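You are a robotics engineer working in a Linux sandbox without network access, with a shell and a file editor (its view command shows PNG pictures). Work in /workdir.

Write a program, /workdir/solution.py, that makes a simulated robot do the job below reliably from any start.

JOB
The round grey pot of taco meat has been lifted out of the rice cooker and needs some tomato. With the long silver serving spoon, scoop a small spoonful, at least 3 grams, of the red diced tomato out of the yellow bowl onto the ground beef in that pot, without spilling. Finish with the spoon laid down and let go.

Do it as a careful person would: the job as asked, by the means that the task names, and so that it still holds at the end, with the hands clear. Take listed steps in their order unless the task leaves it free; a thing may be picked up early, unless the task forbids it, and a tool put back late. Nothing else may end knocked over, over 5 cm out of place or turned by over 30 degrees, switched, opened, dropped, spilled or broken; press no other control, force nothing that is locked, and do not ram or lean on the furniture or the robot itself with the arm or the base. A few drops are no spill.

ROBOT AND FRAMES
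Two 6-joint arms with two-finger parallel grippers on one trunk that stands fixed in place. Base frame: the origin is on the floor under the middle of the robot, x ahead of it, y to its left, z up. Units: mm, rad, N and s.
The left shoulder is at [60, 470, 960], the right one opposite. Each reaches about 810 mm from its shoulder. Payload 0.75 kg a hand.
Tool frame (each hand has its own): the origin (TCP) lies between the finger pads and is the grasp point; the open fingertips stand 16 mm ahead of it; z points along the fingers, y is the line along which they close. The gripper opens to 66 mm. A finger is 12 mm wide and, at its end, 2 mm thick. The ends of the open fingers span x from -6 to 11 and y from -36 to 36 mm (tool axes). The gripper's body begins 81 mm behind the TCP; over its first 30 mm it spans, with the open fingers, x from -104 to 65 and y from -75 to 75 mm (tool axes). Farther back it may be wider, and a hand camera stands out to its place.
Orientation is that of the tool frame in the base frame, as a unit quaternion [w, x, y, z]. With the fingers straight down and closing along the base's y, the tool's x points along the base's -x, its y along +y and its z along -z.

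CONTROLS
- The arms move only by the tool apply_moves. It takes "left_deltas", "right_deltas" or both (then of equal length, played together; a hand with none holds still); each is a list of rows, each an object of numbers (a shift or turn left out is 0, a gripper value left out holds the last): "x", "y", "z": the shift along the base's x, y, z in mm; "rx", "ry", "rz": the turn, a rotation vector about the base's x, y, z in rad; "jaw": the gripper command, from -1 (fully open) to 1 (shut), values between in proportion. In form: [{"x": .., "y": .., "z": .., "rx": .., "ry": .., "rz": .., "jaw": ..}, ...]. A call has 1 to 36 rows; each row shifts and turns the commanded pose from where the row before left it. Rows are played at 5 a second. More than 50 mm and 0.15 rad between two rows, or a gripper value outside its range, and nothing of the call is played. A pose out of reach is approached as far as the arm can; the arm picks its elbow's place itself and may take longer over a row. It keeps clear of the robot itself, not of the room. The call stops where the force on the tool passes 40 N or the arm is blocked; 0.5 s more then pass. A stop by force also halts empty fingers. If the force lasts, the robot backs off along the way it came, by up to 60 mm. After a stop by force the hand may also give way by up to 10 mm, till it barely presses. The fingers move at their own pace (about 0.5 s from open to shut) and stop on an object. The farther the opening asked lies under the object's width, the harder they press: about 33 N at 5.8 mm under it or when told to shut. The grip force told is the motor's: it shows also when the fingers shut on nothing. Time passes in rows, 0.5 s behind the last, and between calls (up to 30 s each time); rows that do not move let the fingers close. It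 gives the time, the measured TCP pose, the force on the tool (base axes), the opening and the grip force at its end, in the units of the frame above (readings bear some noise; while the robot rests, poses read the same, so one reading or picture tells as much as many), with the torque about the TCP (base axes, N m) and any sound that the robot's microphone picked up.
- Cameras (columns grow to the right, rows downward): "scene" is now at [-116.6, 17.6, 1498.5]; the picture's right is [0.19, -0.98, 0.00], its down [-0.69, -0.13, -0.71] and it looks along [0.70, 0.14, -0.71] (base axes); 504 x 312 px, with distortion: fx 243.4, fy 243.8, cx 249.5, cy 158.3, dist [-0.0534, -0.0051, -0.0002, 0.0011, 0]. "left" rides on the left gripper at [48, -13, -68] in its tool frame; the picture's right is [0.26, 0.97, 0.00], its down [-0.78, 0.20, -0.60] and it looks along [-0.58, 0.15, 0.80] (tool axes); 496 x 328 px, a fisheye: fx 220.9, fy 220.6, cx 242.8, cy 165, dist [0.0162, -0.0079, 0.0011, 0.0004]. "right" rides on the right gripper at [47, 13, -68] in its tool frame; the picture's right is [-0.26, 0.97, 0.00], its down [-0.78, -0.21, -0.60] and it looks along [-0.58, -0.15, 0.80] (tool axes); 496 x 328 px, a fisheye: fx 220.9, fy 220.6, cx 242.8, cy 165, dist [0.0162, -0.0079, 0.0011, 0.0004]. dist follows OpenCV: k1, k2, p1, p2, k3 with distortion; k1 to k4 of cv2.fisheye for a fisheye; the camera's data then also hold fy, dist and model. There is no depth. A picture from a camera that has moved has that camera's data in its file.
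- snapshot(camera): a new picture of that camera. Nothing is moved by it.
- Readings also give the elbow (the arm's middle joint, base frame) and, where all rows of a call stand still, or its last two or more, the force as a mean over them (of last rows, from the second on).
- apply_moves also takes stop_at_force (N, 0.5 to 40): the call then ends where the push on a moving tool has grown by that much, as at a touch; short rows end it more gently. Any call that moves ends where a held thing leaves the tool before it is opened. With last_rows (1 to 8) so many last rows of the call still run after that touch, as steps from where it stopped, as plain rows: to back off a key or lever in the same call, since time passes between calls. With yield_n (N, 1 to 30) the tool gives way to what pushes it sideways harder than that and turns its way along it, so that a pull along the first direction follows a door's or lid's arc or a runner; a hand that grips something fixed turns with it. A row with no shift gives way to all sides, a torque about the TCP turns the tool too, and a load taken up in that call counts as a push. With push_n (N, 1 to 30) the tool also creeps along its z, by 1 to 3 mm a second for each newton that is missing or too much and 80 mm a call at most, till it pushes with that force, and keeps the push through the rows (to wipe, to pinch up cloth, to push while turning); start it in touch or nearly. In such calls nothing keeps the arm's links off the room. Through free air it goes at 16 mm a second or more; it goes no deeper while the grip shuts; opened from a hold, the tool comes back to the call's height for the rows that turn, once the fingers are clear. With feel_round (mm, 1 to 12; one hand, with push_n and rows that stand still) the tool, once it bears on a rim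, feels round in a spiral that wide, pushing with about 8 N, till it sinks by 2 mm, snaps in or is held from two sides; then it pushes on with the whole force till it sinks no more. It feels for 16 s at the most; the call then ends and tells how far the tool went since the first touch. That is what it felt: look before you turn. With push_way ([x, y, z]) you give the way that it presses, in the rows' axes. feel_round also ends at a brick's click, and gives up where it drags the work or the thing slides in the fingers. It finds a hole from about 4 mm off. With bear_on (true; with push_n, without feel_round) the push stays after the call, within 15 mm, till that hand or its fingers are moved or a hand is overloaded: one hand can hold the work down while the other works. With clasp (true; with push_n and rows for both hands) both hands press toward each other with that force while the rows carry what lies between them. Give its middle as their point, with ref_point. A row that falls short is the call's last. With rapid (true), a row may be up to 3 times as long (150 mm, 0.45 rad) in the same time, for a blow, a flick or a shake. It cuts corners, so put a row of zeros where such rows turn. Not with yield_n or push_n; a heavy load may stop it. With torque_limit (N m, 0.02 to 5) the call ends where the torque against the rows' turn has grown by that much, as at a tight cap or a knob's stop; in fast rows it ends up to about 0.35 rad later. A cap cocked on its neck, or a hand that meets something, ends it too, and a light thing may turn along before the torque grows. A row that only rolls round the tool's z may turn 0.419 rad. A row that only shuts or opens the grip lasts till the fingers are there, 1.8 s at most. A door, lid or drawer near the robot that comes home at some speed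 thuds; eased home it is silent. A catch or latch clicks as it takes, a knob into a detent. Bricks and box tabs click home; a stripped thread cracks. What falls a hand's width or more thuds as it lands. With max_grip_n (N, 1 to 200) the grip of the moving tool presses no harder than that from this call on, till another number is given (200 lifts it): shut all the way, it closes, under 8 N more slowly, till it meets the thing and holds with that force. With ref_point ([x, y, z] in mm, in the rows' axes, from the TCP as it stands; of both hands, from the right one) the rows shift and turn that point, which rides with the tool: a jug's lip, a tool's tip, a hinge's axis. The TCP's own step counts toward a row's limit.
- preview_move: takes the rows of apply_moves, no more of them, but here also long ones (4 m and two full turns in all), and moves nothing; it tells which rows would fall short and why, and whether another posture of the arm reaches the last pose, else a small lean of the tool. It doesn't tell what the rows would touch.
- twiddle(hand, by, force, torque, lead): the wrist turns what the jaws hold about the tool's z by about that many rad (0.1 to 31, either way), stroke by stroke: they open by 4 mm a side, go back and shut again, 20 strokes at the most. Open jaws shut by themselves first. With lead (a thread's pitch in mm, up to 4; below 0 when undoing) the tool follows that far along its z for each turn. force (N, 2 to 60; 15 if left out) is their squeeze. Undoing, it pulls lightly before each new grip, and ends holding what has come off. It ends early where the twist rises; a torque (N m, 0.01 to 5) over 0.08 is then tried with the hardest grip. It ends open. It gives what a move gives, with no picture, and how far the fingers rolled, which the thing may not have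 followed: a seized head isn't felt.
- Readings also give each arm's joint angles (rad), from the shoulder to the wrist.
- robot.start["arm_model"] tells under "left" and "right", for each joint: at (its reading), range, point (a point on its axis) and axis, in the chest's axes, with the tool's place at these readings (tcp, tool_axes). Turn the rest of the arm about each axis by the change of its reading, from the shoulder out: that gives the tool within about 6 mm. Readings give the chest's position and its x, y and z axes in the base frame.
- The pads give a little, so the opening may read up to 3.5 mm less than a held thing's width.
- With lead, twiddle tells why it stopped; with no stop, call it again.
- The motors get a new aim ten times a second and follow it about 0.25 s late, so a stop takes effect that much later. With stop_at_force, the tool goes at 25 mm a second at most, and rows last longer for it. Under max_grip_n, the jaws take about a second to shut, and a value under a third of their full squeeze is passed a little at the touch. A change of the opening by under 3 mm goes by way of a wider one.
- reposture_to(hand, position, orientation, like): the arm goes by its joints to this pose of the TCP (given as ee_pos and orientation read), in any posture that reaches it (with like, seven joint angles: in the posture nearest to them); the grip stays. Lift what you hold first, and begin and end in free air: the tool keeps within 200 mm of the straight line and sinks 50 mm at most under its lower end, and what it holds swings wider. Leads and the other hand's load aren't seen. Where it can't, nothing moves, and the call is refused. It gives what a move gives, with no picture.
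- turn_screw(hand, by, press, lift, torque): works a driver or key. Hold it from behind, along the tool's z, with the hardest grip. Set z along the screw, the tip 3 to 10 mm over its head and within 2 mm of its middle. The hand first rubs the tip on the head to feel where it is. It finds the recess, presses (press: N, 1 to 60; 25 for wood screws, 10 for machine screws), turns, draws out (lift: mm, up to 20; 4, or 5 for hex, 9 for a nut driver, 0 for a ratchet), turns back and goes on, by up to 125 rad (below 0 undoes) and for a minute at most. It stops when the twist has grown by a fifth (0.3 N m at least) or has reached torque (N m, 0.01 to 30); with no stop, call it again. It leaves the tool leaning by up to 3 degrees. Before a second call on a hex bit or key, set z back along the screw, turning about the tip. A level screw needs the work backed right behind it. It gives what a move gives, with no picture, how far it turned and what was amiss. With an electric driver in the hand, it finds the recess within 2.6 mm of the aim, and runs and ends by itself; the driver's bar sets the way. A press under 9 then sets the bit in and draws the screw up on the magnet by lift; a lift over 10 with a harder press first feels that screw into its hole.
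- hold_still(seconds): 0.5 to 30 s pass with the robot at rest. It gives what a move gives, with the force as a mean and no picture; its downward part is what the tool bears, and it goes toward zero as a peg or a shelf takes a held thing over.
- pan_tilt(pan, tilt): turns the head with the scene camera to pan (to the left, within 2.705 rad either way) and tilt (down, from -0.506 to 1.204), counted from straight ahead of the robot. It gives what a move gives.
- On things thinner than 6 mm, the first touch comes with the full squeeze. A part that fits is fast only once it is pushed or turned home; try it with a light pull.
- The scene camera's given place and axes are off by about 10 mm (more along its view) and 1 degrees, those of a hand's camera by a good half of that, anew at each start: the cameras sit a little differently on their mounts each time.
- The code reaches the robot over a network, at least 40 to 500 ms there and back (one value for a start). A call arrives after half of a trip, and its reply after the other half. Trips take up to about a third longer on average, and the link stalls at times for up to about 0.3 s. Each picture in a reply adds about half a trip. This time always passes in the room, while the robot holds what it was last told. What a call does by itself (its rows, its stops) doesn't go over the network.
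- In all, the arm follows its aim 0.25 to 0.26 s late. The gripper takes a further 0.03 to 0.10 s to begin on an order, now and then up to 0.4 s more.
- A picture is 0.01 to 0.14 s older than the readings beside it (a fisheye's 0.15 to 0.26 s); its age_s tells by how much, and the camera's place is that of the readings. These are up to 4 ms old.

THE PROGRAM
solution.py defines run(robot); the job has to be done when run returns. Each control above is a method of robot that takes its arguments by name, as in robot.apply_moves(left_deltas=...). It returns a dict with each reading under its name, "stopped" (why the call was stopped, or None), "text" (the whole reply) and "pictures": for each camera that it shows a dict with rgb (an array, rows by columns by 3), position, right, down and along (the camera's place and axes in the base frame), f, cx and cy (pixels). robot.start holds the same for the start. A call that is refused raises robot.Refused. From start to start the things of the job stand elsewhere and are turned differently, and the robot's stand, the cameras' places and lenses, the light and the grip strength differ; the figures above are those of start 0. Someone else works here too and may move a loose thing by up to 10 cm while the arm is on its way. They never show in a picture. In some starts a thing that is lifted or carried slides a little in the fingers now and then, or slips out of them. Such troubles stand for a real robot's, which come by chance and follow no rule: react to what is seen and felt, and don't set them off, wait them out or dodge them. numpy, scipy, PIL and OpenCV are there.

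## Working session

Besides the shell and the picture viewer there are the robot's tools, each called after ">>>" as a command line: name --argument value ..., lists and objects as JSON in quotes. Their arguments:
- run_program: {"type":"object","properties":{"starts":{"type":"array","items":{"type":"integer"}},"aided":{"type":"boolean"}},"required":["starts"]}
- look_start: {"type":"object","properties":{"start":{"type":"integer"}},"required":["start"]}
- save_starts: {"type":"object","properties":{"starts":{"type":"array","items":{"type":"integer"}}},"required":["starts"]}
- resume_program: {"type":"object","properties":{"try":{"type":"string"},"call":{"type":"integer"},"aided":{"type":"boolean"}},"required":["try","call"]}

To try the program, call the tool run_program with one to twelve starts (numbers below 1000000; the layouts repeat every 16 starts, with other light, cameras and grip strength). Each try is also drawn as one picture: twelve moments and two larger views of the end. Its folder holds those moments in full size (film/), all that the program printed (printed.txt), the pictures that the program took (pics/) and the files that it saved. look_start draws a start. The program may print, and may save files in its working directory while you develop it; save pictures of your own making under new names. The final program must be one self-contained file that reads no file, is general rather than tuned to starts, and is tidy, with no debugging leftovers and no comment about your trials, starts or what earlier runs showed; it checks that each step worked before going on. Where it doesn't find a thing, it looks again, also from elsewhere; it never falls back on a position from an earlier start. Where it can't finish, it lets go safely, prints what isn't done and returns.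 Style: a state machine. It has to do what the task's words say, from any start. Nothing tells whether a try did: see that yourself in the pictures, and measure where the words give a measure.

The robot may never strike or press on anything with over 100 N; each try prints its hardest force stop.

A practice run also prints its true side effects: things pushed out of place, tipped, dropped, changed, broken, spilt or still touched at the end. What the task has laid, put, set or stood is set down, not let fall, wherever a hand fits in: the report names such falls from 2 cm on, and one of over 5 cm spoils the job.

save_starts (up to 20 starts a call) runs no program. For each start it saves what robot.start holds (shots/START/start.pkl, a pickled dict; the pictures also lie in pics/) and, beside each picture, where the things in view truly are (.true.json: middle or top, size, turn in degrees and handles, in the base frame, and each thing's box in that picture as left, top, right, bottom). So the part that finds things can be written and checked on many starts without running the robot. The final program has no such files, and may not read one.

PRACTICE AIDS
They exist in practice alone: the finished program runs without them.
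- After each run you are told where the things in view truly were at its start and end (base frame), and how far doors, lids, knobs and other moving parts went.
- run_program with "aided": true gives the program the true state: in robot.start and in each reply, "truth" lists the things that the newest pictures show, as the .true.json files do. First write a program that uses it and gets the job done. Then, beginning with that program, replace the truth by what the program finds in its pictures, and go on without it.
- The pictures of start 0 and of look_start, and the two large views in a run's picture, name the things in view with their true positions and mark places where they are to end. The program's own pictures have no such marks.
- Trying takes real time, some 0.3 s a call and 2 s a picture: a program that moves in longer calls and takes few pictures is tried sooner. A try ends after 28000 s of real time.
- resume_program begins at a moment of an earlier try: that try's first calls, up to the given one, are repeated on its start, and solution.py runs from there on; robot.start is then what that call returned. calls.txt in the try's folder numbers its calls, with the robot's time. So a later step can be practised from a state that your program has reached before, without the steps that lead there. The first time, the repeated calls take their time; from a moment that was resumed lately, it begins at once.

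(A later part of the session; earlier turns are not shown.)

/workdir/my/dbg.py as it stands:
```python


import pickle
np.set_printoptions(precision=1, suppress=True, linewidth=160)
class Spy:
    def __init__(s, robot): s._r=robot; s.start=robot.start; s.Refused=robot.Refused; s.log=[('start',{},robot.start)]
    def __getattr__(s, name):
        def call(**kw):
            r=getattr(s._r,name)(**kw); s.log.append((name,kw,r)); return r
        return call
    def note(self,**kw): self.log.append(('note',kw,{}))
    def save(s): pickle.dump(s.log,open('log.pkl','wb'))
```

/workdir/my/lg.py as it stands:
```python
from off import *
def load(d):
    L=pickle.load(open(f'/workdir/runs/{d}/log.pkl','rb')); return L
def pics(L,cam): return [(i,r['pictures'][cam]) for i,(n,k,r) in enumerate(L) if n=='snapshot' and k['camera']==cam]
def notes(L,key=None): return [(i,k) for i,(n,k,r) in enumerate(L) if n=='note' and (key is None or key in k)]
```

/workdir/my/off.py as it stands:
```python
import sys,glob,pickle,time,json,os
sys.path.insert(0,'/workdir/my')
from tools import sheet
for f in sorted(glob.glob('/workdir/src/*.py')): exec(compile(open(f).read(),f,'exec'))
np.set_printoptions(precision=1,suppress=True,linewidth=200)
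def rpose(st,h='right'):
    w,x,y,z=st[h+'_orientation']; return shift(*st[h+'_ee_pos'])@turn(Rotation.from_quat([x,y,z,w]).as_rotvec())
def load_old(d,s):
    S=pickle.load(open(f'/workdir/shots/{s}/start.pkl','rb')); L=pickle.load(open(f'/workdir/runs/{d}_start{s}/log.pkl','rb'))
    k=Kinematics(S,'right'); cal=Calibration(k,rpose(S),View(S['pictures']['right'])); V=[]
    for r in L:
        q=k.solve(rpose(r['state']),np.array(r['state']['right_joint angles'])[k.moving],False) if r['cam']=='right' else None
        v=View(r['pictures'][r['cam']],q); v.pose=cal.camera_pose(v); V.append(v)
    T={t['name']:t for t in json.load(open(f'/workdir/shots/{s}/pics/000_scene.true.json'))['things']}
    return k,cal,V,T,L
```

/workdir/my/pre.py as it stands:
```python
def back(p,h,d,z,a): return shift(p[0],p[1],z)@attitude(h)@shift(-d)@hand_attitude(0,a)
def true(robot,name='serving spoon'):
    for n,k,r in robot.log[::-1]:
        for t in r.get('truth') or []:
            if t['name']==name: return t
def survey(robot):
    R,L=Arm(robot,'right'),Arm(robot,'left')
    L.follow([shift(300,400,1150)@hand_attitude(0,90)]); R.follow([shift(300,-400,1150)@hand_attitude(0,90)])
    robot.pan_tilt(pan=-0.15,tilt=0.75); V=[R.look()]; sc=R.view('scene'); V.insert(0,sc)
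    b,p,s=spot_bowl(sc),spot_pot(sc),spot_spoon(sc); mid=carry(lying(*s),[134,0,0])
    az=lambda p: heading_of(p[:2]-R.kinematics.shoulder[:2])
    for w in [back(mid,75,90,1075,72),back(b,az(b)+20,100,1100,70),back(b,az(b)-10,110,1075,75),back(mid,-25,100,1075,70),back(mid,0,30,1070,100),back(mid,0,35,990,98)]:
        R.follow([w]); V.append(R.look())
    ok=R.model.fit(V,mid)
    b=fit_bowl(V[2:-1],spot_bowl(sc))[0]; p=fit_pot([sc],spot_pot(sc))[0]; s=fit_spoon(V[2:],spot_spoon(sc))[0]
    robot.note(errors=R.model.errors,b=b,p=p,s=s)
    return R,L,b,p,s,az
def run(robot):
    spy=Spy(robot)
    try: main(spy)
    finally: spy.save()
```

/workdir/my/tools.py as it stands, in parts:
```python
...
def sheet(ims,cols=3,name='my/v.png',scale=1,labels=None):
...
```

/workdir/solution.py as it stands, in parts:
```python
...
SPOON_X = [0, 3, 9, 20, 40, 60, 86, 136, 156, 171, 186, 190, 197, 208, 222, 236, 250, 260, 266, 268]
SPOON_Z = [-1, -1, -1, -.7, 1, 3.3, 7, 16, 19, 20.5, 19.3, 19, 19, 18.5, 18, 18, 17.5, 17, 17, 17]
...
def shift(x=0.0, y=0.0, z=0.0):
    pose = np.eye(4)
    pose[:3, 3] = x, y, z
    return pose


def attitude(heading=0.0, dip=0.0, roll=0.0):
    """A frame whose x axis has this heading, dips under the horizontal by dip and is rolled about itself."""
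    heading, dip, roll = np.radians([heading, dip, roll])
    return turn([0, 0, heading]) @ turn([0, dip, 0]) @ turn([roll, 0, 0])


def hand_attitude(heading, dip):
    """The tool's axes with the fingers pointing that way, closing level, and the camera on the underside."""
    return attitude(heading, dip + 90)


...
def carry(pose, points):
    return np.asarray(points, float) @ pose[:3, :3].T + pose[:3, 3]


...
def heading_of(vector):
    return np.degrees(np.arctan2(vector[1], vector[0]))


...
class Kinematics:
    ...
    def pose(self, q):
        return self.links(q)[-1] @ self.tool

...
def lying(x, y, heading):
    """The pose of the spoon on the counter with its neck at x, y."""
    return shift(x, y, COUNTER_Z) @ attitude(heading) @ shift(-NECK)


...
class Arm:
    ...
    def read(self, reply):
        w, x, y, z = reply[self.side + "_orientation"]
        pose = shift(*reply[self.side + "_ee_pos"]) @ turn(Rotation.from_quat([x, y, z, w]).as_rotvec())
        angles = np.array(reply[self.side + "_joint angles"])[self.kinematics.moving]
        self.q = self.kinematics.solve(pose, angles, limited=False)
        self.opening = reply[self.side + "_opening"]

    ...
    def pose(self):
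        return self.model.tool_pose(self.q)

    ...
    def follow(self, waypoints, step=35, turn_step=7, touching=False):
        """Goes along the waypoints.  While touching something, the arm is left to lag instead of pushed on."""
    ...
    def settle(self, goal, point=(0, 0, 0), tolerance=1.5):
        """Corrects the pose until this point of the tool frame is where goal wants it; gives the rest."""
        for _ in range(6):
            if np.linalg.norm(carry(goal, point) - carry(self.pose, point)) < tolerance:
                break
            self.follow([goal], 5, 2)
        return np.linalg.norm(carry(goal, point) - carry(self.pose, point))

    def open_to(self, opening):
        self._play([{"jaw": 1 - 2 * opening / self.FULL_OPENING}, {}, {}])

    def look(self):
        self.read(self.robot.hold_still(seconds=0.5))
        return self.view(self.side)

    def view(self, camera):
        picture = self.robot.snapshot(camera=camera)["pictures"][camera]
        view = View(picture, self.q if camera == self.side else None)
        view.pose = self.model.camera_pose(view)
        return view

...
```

View /workdir/my/v.png

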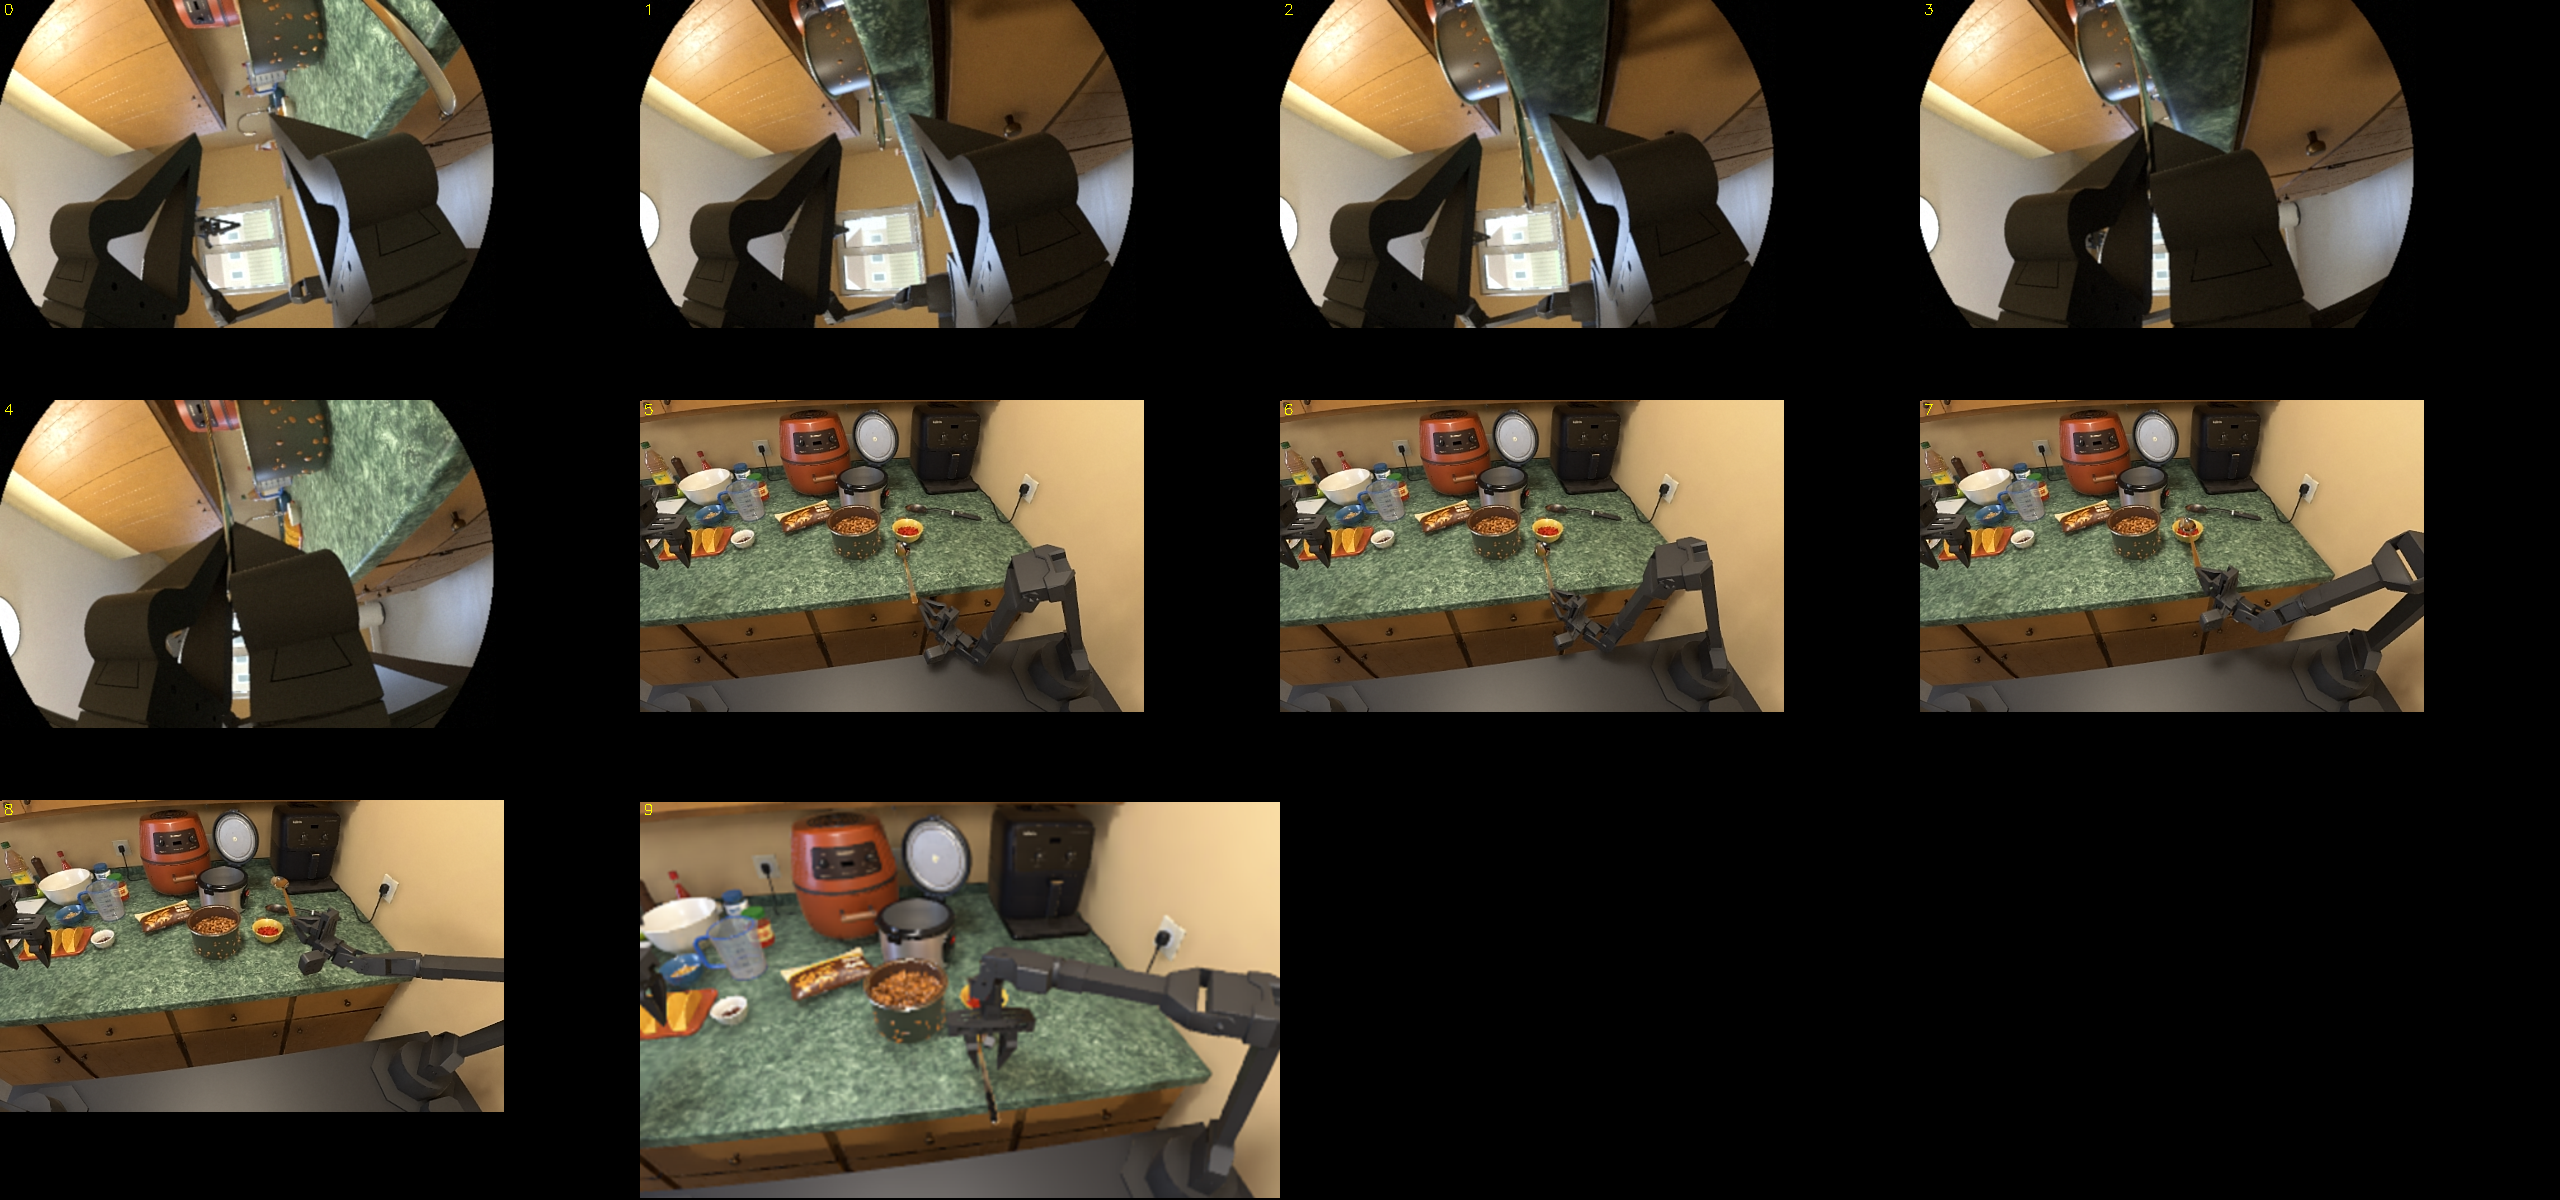

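```bash
cd /workdir && cat > my/e8.py <<'E'
def flat(s=20,phi=35,dz=0):
    return shift(s,0,np.interp(s,SPOON_X,SPOON_Z)+dz)@attitude(0,-5.5)@attitude(phi)@attitude(0,0,-90)@hand_attitude(0,0)
def main(robot):
    R,L,b,p,s,az=survey(robot)
    def tl():
        R.view('scene'); t=true(robot); P=R.pose@np.linalg.inv(grip)
        return f"[tilt {t['tilt']} dyaw {t['yaw']-heading_of(P[:3,0])+s[2]:.1f} h {t['foot_top_z'][1]-t['foot_top_z'][0]} o {R.opening} dc {np.array(t['centre'])-carry(P,[134,0,10])-c0}]"
    c0=np.array(true(robot)['centre'])-carry(lying(*s),[134,0,10])
    grip=flat(); g=lying(*s)@flat(dz=2)
    R.open_to(36); R.follow([shift(z=80)@R.pose,shift(-10,-45,130)@g])
    R.follow([shift(-10,-45,0)@g],15); R.settle(shift(-10,-45)@g,tolerance=3)
    R.follow([g],6); e=R.settle(g,tolerance=1.2); R.look(); R.open_to(0); print(round(e,1),tl()); R.look()
    R.follow([shift(-12,0,10)@g,shift(-15,0,130)@g],8); print(tl())
    c=shift(210,-143,1090)@attitude(-25)
    R.follow([c@grip]); print(tl())
    R.follow([shift(y=70)@c@grip,c@grip],36); print('jerk',tl())
    for r in (20,40,60,85,-45):
        try: R.follow([c@attitude(0,0,r/2)@grip,c@attitude(0,0,r)@grip],20,3); R.follow([c@grip],20,3); print('roll',r,tl())
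        except Trouble as e: print(r,e)
    R.look()
E
cat src/*.py my/dbg.py my/pre.py my/e8.py > solution.py
```

```text
(no output)
```

>>> run_program --starts '[0,3,7]' --aided true

```text
start 0: the program ran to its end; ended at 98 s after 60 calls; force stops 0; side effects: serving spoon is still touched; picture: runs/013_start0/film.png
truly, at the start (base frame, mm): serving spoon middle [440.0, -143.0, 910.0], turned 0.0 degrees; tomato bowl middle [620.0, -180.0, 926.0], turned -90.0 degrees; inner pot middle [596.0, 17.0, 962.0], turned 12.0 degrees
truly, at the end (base frame, mm): serving spoon middle [244.0, -256.0, 1096.0], turned -89.0 degrees; tomato bowl middle [620.0, -180.0, 926.0], turned -90.0 degrees; inner pot middle [596.0, 17.0, 962.0], turned 12.0 degrees; small bowl middle [670.0, 445.0, 920.0], turned -90.0 degrees
truly, parts that move: packet drawer slides from 0 (shut) to 340 (open) mm: 0 at the start, 0 to 0 on the way, 0 at the end; linen drawer slides from 0 (shut) to 340 (open) mm: 0 at the start, 0 to 0 on the way, 0 at the end; lid release button slides from 0 (shut) to 4 (open) mm: -0 at the start, -0 to -0 on the way, -0 at the end; rice cooker lid turns from 0 (shut) to 91 (open) degrees: 91 at the start, 91 to 91 on the way, 91 at the end; cook button slides from 0 (shut) to 2 (open) mm: -0 at the start, -0 to -0 on the way, -0 at the end; warm button slides from 0 (shut) to 2 (open) mm: -0 at the start, -0 to -0 on the way, -0 at the end
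0.6 [tilt 2 dyaw -0.1 h 23.0 o 1.8 dc [ 0.5 -0.5  0.5]]
[tilt 1 dyaw 0.9 h 23.0 o 1.8 dc [ 0.4  0.2 -0.1]]
[tilt 2 dyaw 0.2 h 28.0 o 1.8 dc [-0.2 -0.5 -1.4]]
jerk [tilt 2 dyaw 0.7 h 24.0 o 1.8 dc [ 1.5 -0.7 -1.3]]
roll 20 [tilt 2 dyaw -4.5 h 25.0 o 1.8 dc [-3.6 -7.9 -1.8]]
roll 40 [tilt 6 dyaw -43.3 h 33.0 o 1.8 dc [-54.3 -51.2  -3.1]]
roll 60 [tilt 7 dyaw -62.4 h 41.0 o 1.8 dc [-86.2 -58.4  -6.7]]
85 a move is out of the right arm's reach
roll -45 [tilt 7 dyaw -64.2 h 36.0 o 1.8 dc [-84.  -60.   -5.7]]

start 3: the program crashed; ended at 46 s after 27 calls; force stops 0; side effects: none; picture: runs/013_start3/film.png
truly, at the start (base frame, mm): serving spoon middle [340.0, -143.0, 910.0], turned 0.0 degrees; tomato bowl middle [520.0, -180.0, 926.0], turned -90.0 degrees; inner pot middle [506.0, 5.0, 962.0], turned 175.0 degrees; cooking spoon middle [655.0, -365.0, 915.0], turned 68.0 degrees; lid release button middle [685.0, 30.0, 1028.0], slid to -0.0 (shut 0.0, open 4.0); black air fryer plug middle [540.0, -638.0, 1062.0], turned 180.0 degrees; linen drawer middle [446.0, -16.0, 742.0], slid to 0.0 (shut 0.0, open 340.0); packet drawer middle [446.0, -439.0, 742.0], slid to 0.0 (shut 0.0, open 340.0)
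truly, at the end (base frame, mm): serving spoon middle [340.0, -143.0, 910.0], turned 0.0 degrees; tomato bowl middle [520.0, -180.0, 926.0], turned -90.0 degrees; inner pot middle [506.0, 5.0, 962.0], turned 175.0 degrees; linen drawer middle [446.0, -16.0, 742.0], slid to 0.0 (shut 0.0, open 340.0); small bowl middle [570.0, 445.0, 920.0], turned -90.0 degrees; packet drawer middle [446.0, -439.0, 742.0], slid to 0.0 (shut 0.0, open 340.0); taco shell middle [602.0, 573.0, 932.0], turned 4.0 degrees; utensil drawer middle [446.0, 406.0, 742.0], slid to 0.0 (shut 0.0, open 340.0)
truly, parts that move: lid release button slides from 0 (shut) to 4 (open) mm: -0 at the start, -0 to -0 on the way, -0 at the end; linen drawer slides from 0 (shut) to 340 (open) mm: 0 at the start, 0 to 0 on the way, 0 at the end; packet drawer slides from 0 (shut) to 340 (open) mm: 0 at the start, 0 to 0 on the way, 0 at the end; utensil drawer slides from 0 (shut) to 340 (open) mm: 0 at the start, 0 to 0 on the way, 0 at the end; warm button slides from 0 (shut) to 2 (open) mm: -0 at the start, -0 to -0 on the way, -0 at the end; cook button slides from 0 (shut) to 2 (open) mm: -0 at the start, -0 to -0 on the way, -0 at the end
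Traceback (most recent call last):
  File "solution.py", line 533, in run
    try: main(spy)
         ~~~~^^^^^
  File "solution.py", line 545, in main
    R.follow([shift(-10,-45,0)@g],15); R.settle(shift(-10,-45)@g,tolerance=3)
    ~~~~~~~~^^^^^^^^^^^^^^^^^^^^^^^^^
  File "solution.py", line 473, in follow
    self._play(rows[first:first + 36])
    ~~~~~~~~~~^^^^^^^^^^^^^^^^^^^^^^^^
  File "solution.py", line 501, in _play
    raise Trouble(f"the {self.side} arm stopped: {reply['stopped'] or 'out of reach'}")
<run_path>.Trouble: the right arm stopped: out of reach

start 7: the program crashed; ended at 41 s after 27 calls; force stops 0; side effects: none; picture: runs/013_start7/film.png
truly, at the start (base frame, mm): serving spoon middle [340.0, -143.0, 910.0], turned 0.0 degrees; tomato bowl middle [520.0, -180.0, 926.0], turned -90.0 degrees; inner pot middle [506.0, 5.0, 962.0], turned 93.0 degrees; cooking spoon middle [655.0, -365.0, 915.0], turned 68.0 degrees; lid release button middle [685.0, 30.0, 1028.0], slid to -0.0 (shut 0.0, open 4.0); black air fryer plug middle [540.0, -638.0, 1062.0], turned 180.0 degrees; linen drawer middle [446.0, -16.0, 742.0], slid to 0.0 (shut 0.0, open 340.0); packet drawer middle [446.0, -439.0, 742.0], slid to 0.0 (shut 0.0, open 340.0); cook button middle [710.0, -121.0, 963.0], slid to -0.0 (shut 0.0, open 2.0)
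truly, at the end (base frame, mm): serving spoon middle [340.0, -143.0, 910.0], turned 0.0 degrees; tomato bowl middle [520.0, -180.0, 926.0], turned -90.0 degrees; inner pot middle [506.0, 5.0, 962.0], turned 93.0 degrees; linen drawer middle [446.0, -16.0, 742.0], slid to 0.0 (shut 0.0, open 340.0); small bowl middle [570.0, 445.0, 920.0], turned -90.0 degrees; packet drawer middle [446.0, -439.0, 742.0], slid to 0.0 (shut 0.0, open 340.0); taco shell middle [602.0, 573.0, 932.0], turned 4.0 degrees; utensil drawer middle [446.0, 406.0, 742.0], slid to 0.0 (shut 0.0, open 340.0)
truly, parts that move: lid release button slides from 0 (shut) to 4 (open) mm: -0 at the start, -0 to -0 on the way, -0 at the end; linen drawer slides from 0 (shut) to 340 (open) mm: 0 at the start, 0 to 0 on the way, 0 at the end; packet drawer slides from 0 (shut) to 340 (open) mm: 0 at the start, 0 to 0 on the way, 0 at the end; cook button slides from 0 (shut) to 2 (open) mm: -0 at the start, -0 to -0 on the way, -0 at the end; utensil drawer slides from 0 (shut) to 340 (open) mm: 0 at the start, 0 to 0 on the way, 0 at the end; warm button slides from 0 (shut) to 2 (open) mm: -0 at the start, -0 to -0 on the way, -0 at the end
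Traceback (most recent call last):
  File "solution.py", line 533, in run
    try: main(spy)
         ~~~~^^^^^
  File "solution.py", line 545, in main
    R.follow([shift(-10,-45,0)@g],15); R.settle(shift(-10,-45)@g,tolerance=3)
    ~~~~~~~~^^^^^^^^^^^^^^^^^^^^^^^^^
  File "solution.py", line 473, in follow
    self._play(rows[first:first + 36])
    ~~~~~~~~~~^^^^^^^^^^^^^^^^^^^^^^^^
  File "solution.py", line 501, in _play
    raise Trouble(f"the {self.side} arm stopped: {reply['stopped'] or 'out of reach'}")
<run_path>.Trouble: the right arm stopped: out of reach
```

```bash
cd /workdir
cat > my/e7.py <<'E'
def main(robot):
    R,L,b,p,s,az=survey(robot)
    def tp():
        t=true(robot); return shift(*t['centre'][:2],900)@attitude(t['yaw'])@shift(-134)
    D=lying(*s)@np.linalg.inv(tp()); home=lying(s[0]-5,s[1]+15,s[2])
    def tl(): t=true(robot); return (t['tilt'],int(t['foot_top_z'][1]-t['foot_top_z'][0]),R.opening)
    for sx,z,dip in [(122,21,40),(126,21,40),(130,21,40),(134,21,40),(138,21,40),(144,21,40),(150,22,40),(156,22,40),(126,24,40),(130,24,40)]:
        grip=shift(sx,0,z)@hand_attitude(0,dip); g=D@tp()@grip
        R.open_to(30); R.follow([shift(z=45)@g]); R.follow([shift(z=14)@g],10,3); R.settle(shift(z=14)@g,tolerance=2.5); R.follow([shift(z=6)@g],4); R.follow([g],3); e=R.settle(g,tolerance=1)
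        R.view('scene'); g=R.pose; got=(np.linalg.inv(D@tp())@g)[:3,3]; R.open_to(0); out=[tl()]
        R.follow([shift(-12,0,10)@g,shift(-25,0,60)@g],8); out.append(tl()); R.look()
        for k in range(2):
            R.follow([shift(-25,0,130)@g,shift(-25,0,60)@g],36)
        out.append(tl())
        print((sx,z,dip),got,out)
        h=home@grip
        R.follow([shift(z=15)@h],10); R.follow([shift(z=5)@h],4); R.follow([h],3); R.open_to(30); R.follow([shift(z=40)@h],15)
E
cat src/*.py my/dbg.py my/pre.py my/e7.py > solution.py
```

```text
(no output)
```

>>> run_program --starts '[1,3,6]' --aided true

```text
start 1: the program ran to its end; ended at 290 s after 230 calls; force stops 0; side effects: none; picture: runs/014_start1/film.png
truly, at the start (base frame, mm): serving spoon middle [340.0, -143.0, 910.0], turned 0.0 degrees; tomato bowl middle [520.0, -180.0, 926.0], turned -90.0 degrees; inner pot middle [501.0, 8.0, 962.0], turned -89.0 degrees; small bowl middle [570.0, 445.0, 920.0], turned -90.0 degrees; taco shell middle [602.0, 573.0, 932.0], turned 4.0 degrees; taco shell middle [602.0, 645.0, 932.0], turned 1.0 degrees; taco platter middle [602.0, 645.0, 907.0], turned -89.0 degrees; taco shell middle [602.0, 717.0, 932.0], turned -2.0 degrees; utensil drawer middle [446.0, 406.0, 742.0], slid to 0.0 (shut 0.0, open 340.0); measuring jug middle [772.0, 491.0, 973.0], turned 110.0 degrees; cook button middle [710.0, -121.0, 963.0], slid to -0.0 (shut 0.0, open 2.0); linen drawer middle [446.0, -16.0, 742.0], slid to 0.0 (shut 0.0, open 340.0); potato wedge bag middle [708.0, 221.0, 920.0]; lid release button middle [685.0, 30.0, 1028.0], slid to -0.0 (shut 0.0, open 4.0); cheese bowl middle [760.0, 640.0, 926.0], turned -90.0 degrees
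truly, at the end (base frame, mm): serving spoon middle [336.0, -128.0, 910.0], turned 0.0 degrees; tomato bowl middle [520.0, -180.0, 926.0], turned -90.0 degrees; inner pot middle [501.0, 8.0, 962.0], turned -89.0 degrees; linen drawer middle [446.0, -16.0, 742.0], slid to 0.0 (shut 0.0, open 340.0); small bowl middle [570.0, 445.0, 920.0], turned -90.0 degrees; lid release button middle [685.0, 30.0, 1028.0], slid to -0.0 (shut 0.0, open 4.0); packet drawer middle [446.0, -439.0, 742.0], slid to 0.0 (shut 0.0, open 340.0); cooking spoon middle [655.0, -365.0, 915.0], turned 68.0 degrees; taco shell middle [602.0, 573.0, 932.0], turned 4.0 degrees; utensil drawer middle [446.0, 406.0, 742.0], slid to 0.0 (shut 0.0, open 340.0)
truly, parts that move: utensil drawer slides from 0 (shut) to 340 (open) mm: 0 at the start, 0 to 0 on the way, 0 at the end; cook button slides from 0 (shut) to 2 (open) mm: -0 at the start, -0 to -0 on the way, -0 at the end; linen drawer slides from 0 (shut) to 340 (open) mm: 0 at the start, 0 to 0 on the way, 0 at the end; lid release button slides from 0 (shut) to 4 (open) mm: -0 at the start, -0 to -0 on the way, -0 at the end; packet drawer slides from 0 (shut) to 340 (open) mm: 0 at the start, 0 to 0 on the way, 0 at the end; warm button slides from 0 (shut) to 2 (open) mm: -0 at the start, -0 to -0 on the way, -0 at the end
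(122, 21, 40) [122.2  -0.4  20.2] [(4, 27, 9.4), (5, 27, 9.4), (4, 28, 9.4)]
(126, 21, 40) [126.5  -0.5  21.2] [(4, 28, 9.2), (4, 26, 9.2), (3, 26, 9.2)]
(130, 21, 40) [129.4  -0.1  20.4] [(1, 25, 8.8), (1, 25, 8.8), (1, 25, 8.8)]
(134, 21, 40) [134.4  -0.3  21.1] [(3, 27, 8.5), (3, 26, 8.5), (3, 27, 8.5)]
(138, 21, 40) [138.4   0.2  21.7] [(3, 27, 8.1), (4, 28, 8.1), (3, 27, 8.1)]
(144, 21, 40) [144.7   0.8  20.2] [(1, 22, 5.9), (1, 23, 5.9), (1, 24, 5.9)]
(150, 22, 40) [150.9   1.1  22.8] [(1, 26, 7.6), (1, 24, 7.6), (1, 27, 7.6)]
(156, 22, 40) [155.4   0.8  20.1] [(4, 28, 6.5), (5, 33, 6.5), (5, 31, 6.5)]
(126, 24, 40) [126.5   0.4  23.4] [(1, 24, 9.4), (1, 25, 9.4), (0, 24, 9.4)]
(130, 24, 40) [128.8   0.1  25.1] [(1, 24, 9.2), (1, 24, 9.4), (1, 24, 9.4)]

start 3: the program crashed; ended at 52 s after 35 calls; force stops 0; side effects: none; picture: runs/014_start3/film.png
truly, at the start (base frame, mm): serving spoon middle [340.0, -143.0, 910.0], turned 0.0 degrees; tomato bowl middle [520.0, -180.0, 926.0], turned -90.0 degrees; inner pot middle [506.0, 5.0, 962.0], turned 175.0 degrees; cooking spoon middle [655.0, -365.0, 915.0], turned 68.0 degrees; lid release button middle [685.0, 30.0, 1028.0], slid to -0.0 (shut 0.0, open 4.0); black air fryer plug middle [540.0, -638.0, 1062.0], turned 180.0 degrees; linen drawer middle [446.0, -16.0, 742.0], slid to 0.0 (shut 0.0, open 340.0); packet drawer middle [446.0, -439.0, 742.0], slid to 0.0 (shut 0.0, open 340.0)
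truly, at the end (base frame, mm): serving spoon middle [323.0, -141.0, 909.0], turned 1.0 degrees; tomato bowl middle [520.0, -180.0, 926.0], turned -90.0 degrees; inner pot middle [506.0, 5.0, 962.0], turned 175.0 degrees; linen drawer middle [446.0, -16.0, 742.0], slid to 0.0 (shut 0.0, open 340.0); small bowl middle [570.0, 445.0, 920.0], turned -90.0 degrees; packet drawer middle [446.0, -439.0, 742.0], slid to 0.0 (shut 0.0, open 340.0); lid release button middle [685.0, 30.0, 1028.0], slid to -0.0 (shut 0.0, open 4.0); cooking spoon middle [655.0, -365.0, 915.0], turned 68.0 degrees; taco shell middle [602.0, 573.0, 932.0], turned 4.0 degrees; utensil drawer middle [446.0, 406.0, 742.0], slid to 0.0 (shut 0.0, open 340.0)
truly, parts that move: lid release button slides from 0 (shut) to 4 (open) mm: -0 at the start, -0 to -0 on the way, -0 at the end; linen drawer slides from 0 (shut) to 340 (open) mm: 0 at the start, 0 to 0 on the way, 0 at the end; packet drawer slides from 0 (shut) to 340 (open) mm: 0 at the start, 0 to 0 on the way, 0 at the end; utensil drawer slides from 0 (shut) to 340 (open) mm: 0 at the start, 0 to 0 on the way, 0 at the end; warm button slides from 0 (shut) to 2 (open) mm: -0 at the start, -0 to -0 on the way, -0 at the end; cook button slides from 0 (shut) to 2 (open) mm: -0 at the start, -0 to -0 on the way, -0 at the end
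Traceback (most recent call last):
  File "solution.py", line 533, in run
    try: main(spy)
         ~~~~^^^^^
  File "solution.py", line 545, in main
    R.follow([shift(-12,0,10)@g,shift(-25,0,60)@g],8); out.append(tl()); R.look()
    ~~~~~~~~^^^^^^^^^^^^^^^^^^^^^^^^^^^^^^^^^^^^^^^^^
  File "solution.py", line 473, in follow
    self._play(rows[first:first + 36])
    ~~~~~~~~~~^^^^^^^^^^^^^^^^^^^^^^^^
  File "solution.py", line 501, in _play
    raise Trouble(f"the {self.side} arm stopped: {reply['stopped'] or 'out of reach'}")
<run_path>.Trouble: the right arm stopped: stopped in row 9 (right hand): the held thing left the tool; the commanded pose is now the measured one

start 6: the program crashed; ended at 44 s after 33 calls; force stops 0; side effects: none; picture: runs/014_start6/film.png
truly, at the start (base frame, mm): serving spoon middle [390.0, -193.0, 910.0], turned 0.0 degrees; tomato bowl middle [570.0, -230.0, 926.0], turned -90.0 degrees; inner pot middle [550.0, -30.0, 962.0], turned 172.0 degrees; cooking spoon middle [705.0, -415.0, 915.0], turned 68.0 degrees; black air fryer plug middle [590.0, -688.0, 1062.0], turned 180.0 degrees; packet drawer middle [496.0, -489.0, 742.0], slid to 0.0 (shut 0.0, open 340.0)
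truly, at the end (base frame, mm): serving spoon middle [374.0, -193.0, 909.0], turned -3.0 degrees; tomato bowl middle [570.0, -230.0, 926.0], turned -90.0 degrees; inner pot middle [550.0, -30.0, 962.0], turned 172.0 degrees; linen drawer middle [496.0, -66.0, 742.0], slid to 0.0 (shut 0.0, open 340.0); packet drawer middle [496.0, -489.0, 742.0], slid to 0.0 (shut 0.0, open 340.0); small bowl middle [620.0, 395.0, 920.0], turned -90.0 degrees; lid release button middle [735.0, -20.0, 1028.0], slid to -0.0 (shut 0.0, open 4.0); cooking spoon middle [705.0, -415.0, 915.0], turned 68.0 degrees; taco shell middle [652.0, 523.0, 932.0], turned 4.0 degrees
truly, parts that move: packet drawer slides from 0 (shut) to 340 (open) mm: 0 at the start, 0 to 0 on the way, 0 at the end; linen drawer slides from 0 (shut) to 340 (open) mm: 0 at the start, 0 to 0 on the way, 0 at the end; lid release button slides from 0 (shut) to 4 (open) mm: -0 at the start, -0 to -0 on the way, -0 at the end; cook button slides from 0 (shut) to 2 (open) mm: -0 at the start, -0 to -0 on the way, -0 at the end; warm button slides from 0 (shut) to 2 (open) mm: -0 at the start, -0 to -0 on the way, -0 at the end
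Traceback (most recent call last):
  File "solution.py", line 533, in run
    try: main(spy)
         ~~~~^^^^^
  File "solution.py", line 545, in main
    R.follow([shift(-12,0,10)@g,shift(-25,0,60)@g],8); out.append(tl()); R.look()
    ~~~~~~~~^^^^^^^^^^^^^^^^^^^^^^^^^^^^^^^^^^^^^^^^^
  File "solution.py", line 473, in follow
    self._play(rows[first:first + 36])
    ~~~~~~~~~~^^^^^^^^^^^^^^^^^^^^^^^^
  File "solution.py", line 501, in _play
    raise Trouble(f"the {self.side} arm stopped: {reply['stopped'] or 'out of reach'}")
<run_path>.Trouble: the right arm stopped: stopped in row 9 (right hand): the held thing left the tool; the commanded pose is now the measured one
```

```bash
cd /workdir/my && python -c "
from lg import *
for d in ['014_start3','014_start6']:
    L=load(d)
    for i,(n,k,r) in list(enumerate(L))[-5:]:
        t=[t for t in r.get('truth',[]) if t['name']=='serving spoon']
        print(i,n,r.get('time_s'),r.get('right_ee_pos'),r.get('right_opening'),r.get('right_grip_force'),r.get('right_wrist_force'),t and (t[0]['centre'],t[0]['tilt'],t[0]['foot_top_z']))
    print(L[-1][2]['text'][-520:])
I=[p['rgb'] for i,p in pics(load('014_start1'),'right')[7:]]
sheet(I,4)
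"
```

```text
32 apply_moves 46.3 [322.3, -124.2, 925.4] 29.9 0.1 [-0.5, -0.4, 4.0] ([340.0, -143.0, 910.0], 0, [898.0, 922.0])
33 apply_moves 47.3 [323.6, -125.5, 926.6] 29.9 0.0 [1.3, -2.4, 2.9] ([340.0, -143.0, 910.0], 0, [898.0, 922.0])
34 snapshot None None None None None ([340.0, -143.0, 910.0], 0, [898.0, 922.0])
35 apply_moves 49.3 [323.7, -125.5, 926.6] 9.7 30.2 [-0.8, -5.8, 1.9] ([340.0, -143.0, 910.0], 1, [898.0, 922.0])
36 apply_moves 51.7 [304.5, -120.5, 980.2] 0.0 23.3 [-1.3, 2.6, 5.9] ([323.0, -141.0, 909.0], 1, [895.0, 923.0])
25]
right_wrist_force: [-1.3, 2.6, 5.9]
right_moment: [-0.25, -0.04, -0.38]
right_opening: 0.0
right_grip_force: 23.3
right_joint angles: [1.325, 0.099, 0.0, 2.009, -1.11, 1.018, 1.897]
right_elbow: [82.0, -383.0, 1253.1]
right joints allow a turn about the tool's z of: [1.047, -4.887]
chest position: [0.2, -0.0, 960.0]
chest axes: [[1.0, 0.0, 0.0], [0.0, 1.0, 0.0], [0.0, 0.0, 1.0]]
head pan, tilt: [-0.148, 0.75]
stopped in row 9 (right hand): the held thing left the tool; the commanded pose is now the measured one
30 apply_moves 39.3 [377.3, -187.5, 922.2] 29.9 0.0 [0.4, 1.6, 6.2] ([390.0, -193.0, 910.0], 0, [898.0, 922.0])
31 apply_moves 40.1 [377.7, -187.1, 920.9] 29.9 0.1 [-0.6, 1.8, 5.2] ([390.0, -193.0, 910.0], 0, [898.0, 922.0])
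32 snapshot None None None None None ([390.0, -193.0, 910.0], 0, [898.0, 922.0])
33 apply_moves 41.7 [377.5, -187.3, 920.2] 9.3 33.1 [-1.9, -0.8, 4.7] ([390.0, -193.0, 910.0], 0, [898.0, 922.0])
34 apply_moves 44.1 [358.1, -187.0, 977.1] 0.0 25.4 [-1.7, 1.2, 5.7] ([374.0, -193.0, 909.0], 3, [894.0, 923.0])
0.003]
right_wrist_force: [-1.7, 1.2, 5.7]
right_moment: [-0.16, 0.06, -0.34]
right_opening: 0.0
right_grip_force: 25.4
right_joint angles: [1.093, -0.01, 0.0, 2.131, -1.1, 0.853, 1.726]
right_elbow: [85.9, -420.2, 1261.0]
right joints allow a turn about the tool's z of: [1.222, -4.712]
chest position: [-0.1, 0.0, 960.1]
chest axes: [[1.0, 0.0, 0.0], [0.0, 1.0, 0.0], [0.0, 0.0, 1.0]]
head pan, tilt: [-0.15, 0.75]
stopped in row 9 (right hand): the held thing left the tool; the commanded pose is now the measured one
```

View /workdir/my/v.png

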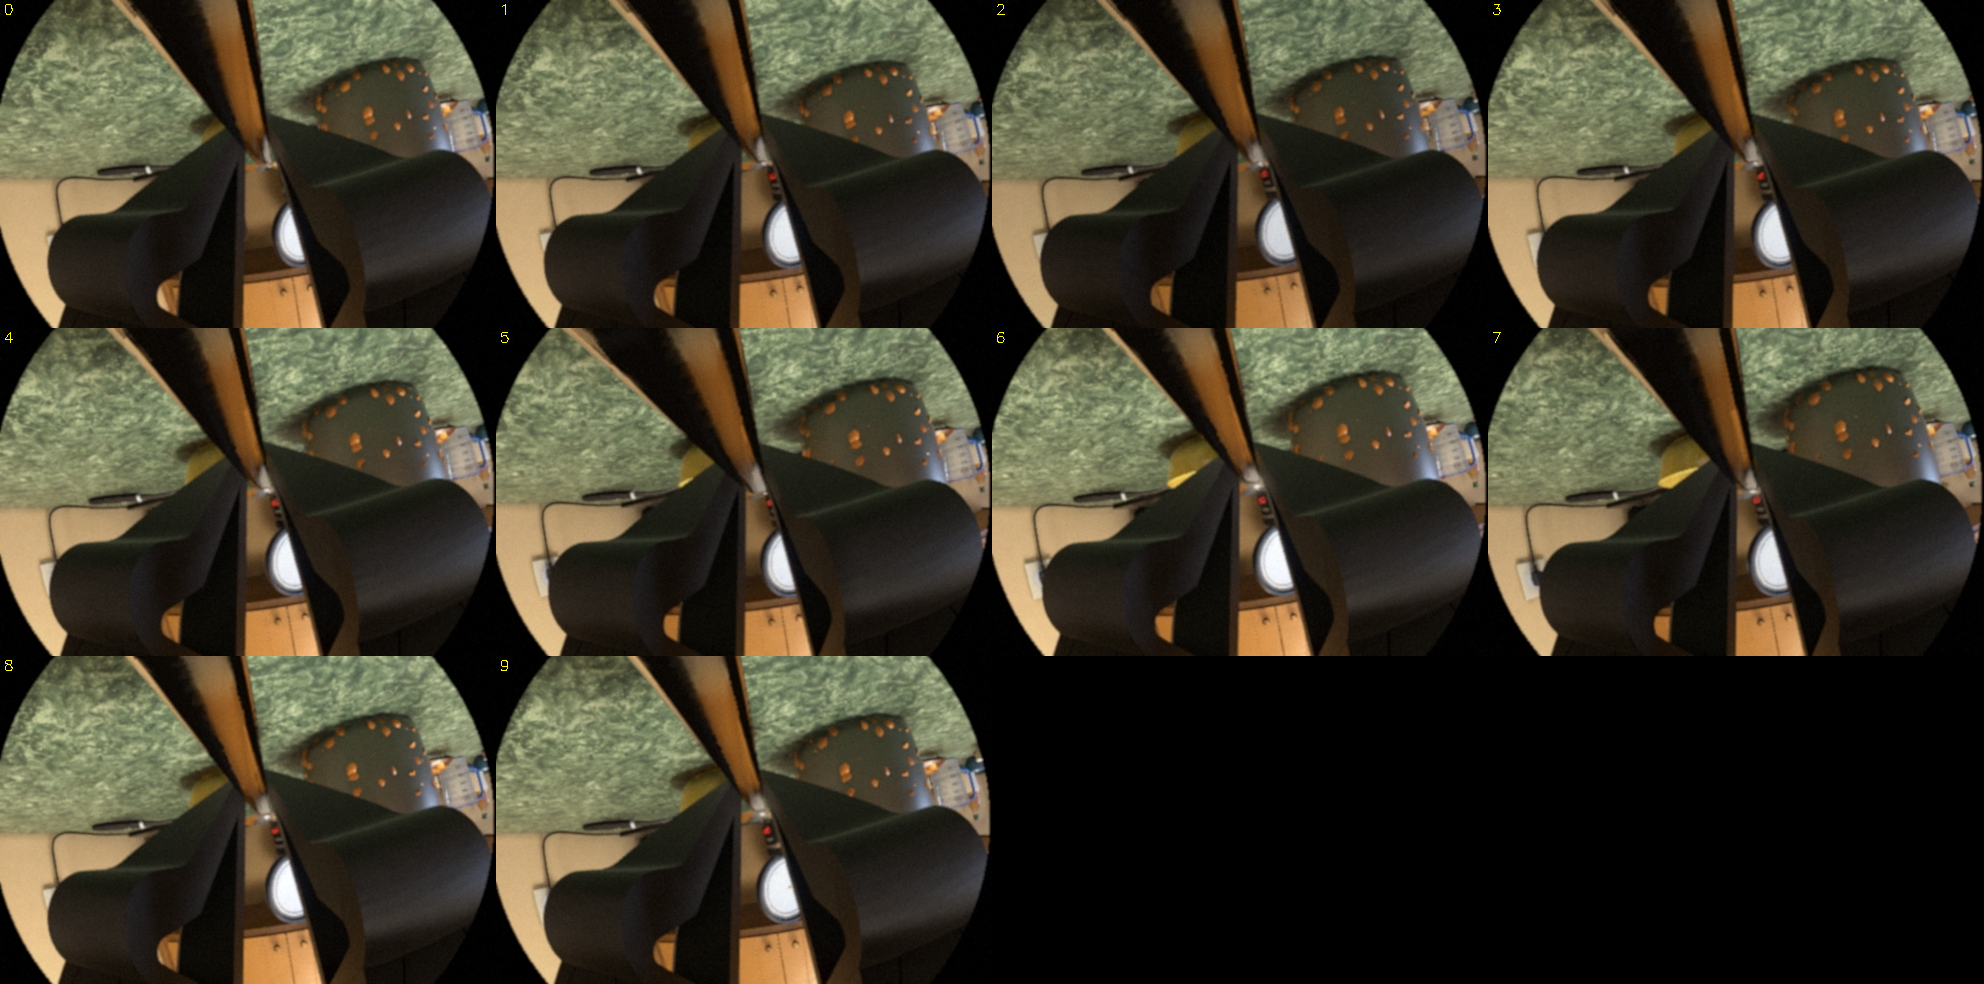

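```bash
cd /workdir && python - <<'E'
s=open('my/e7.py').read()
s=s.replace("[(122,21,40),(126,21,40),(130,21,40),(134,21,40),(138,21,40),(144,21,40),(150,22,40),(156,22,40),(126,24,40),(130,24,40)]","[(130,22,40),(122,21,40),(130,22,40),(134,23,40),(150,22,40),(130,24,40)]")
s=s.replace("        R.follow([shift(-12,0,10)@g,shift(-25,0,60)@g],8); out.append(tl()); R.look()\n","""        try: R.follow([shift(-12,0,10)@g,shift(-25,0,60)@g],8); out.append(tl()); R.look()
        except Trouble as e: print((sx,z,dip),got,out,str(e)[23:75]); R.view('scene'); continue
""")
open('my/e7.py','w').write(s)
E
cat src/*.py my/dbg.py my/pre.py my/e7.py > solution.py
```

```text
(no output)
```

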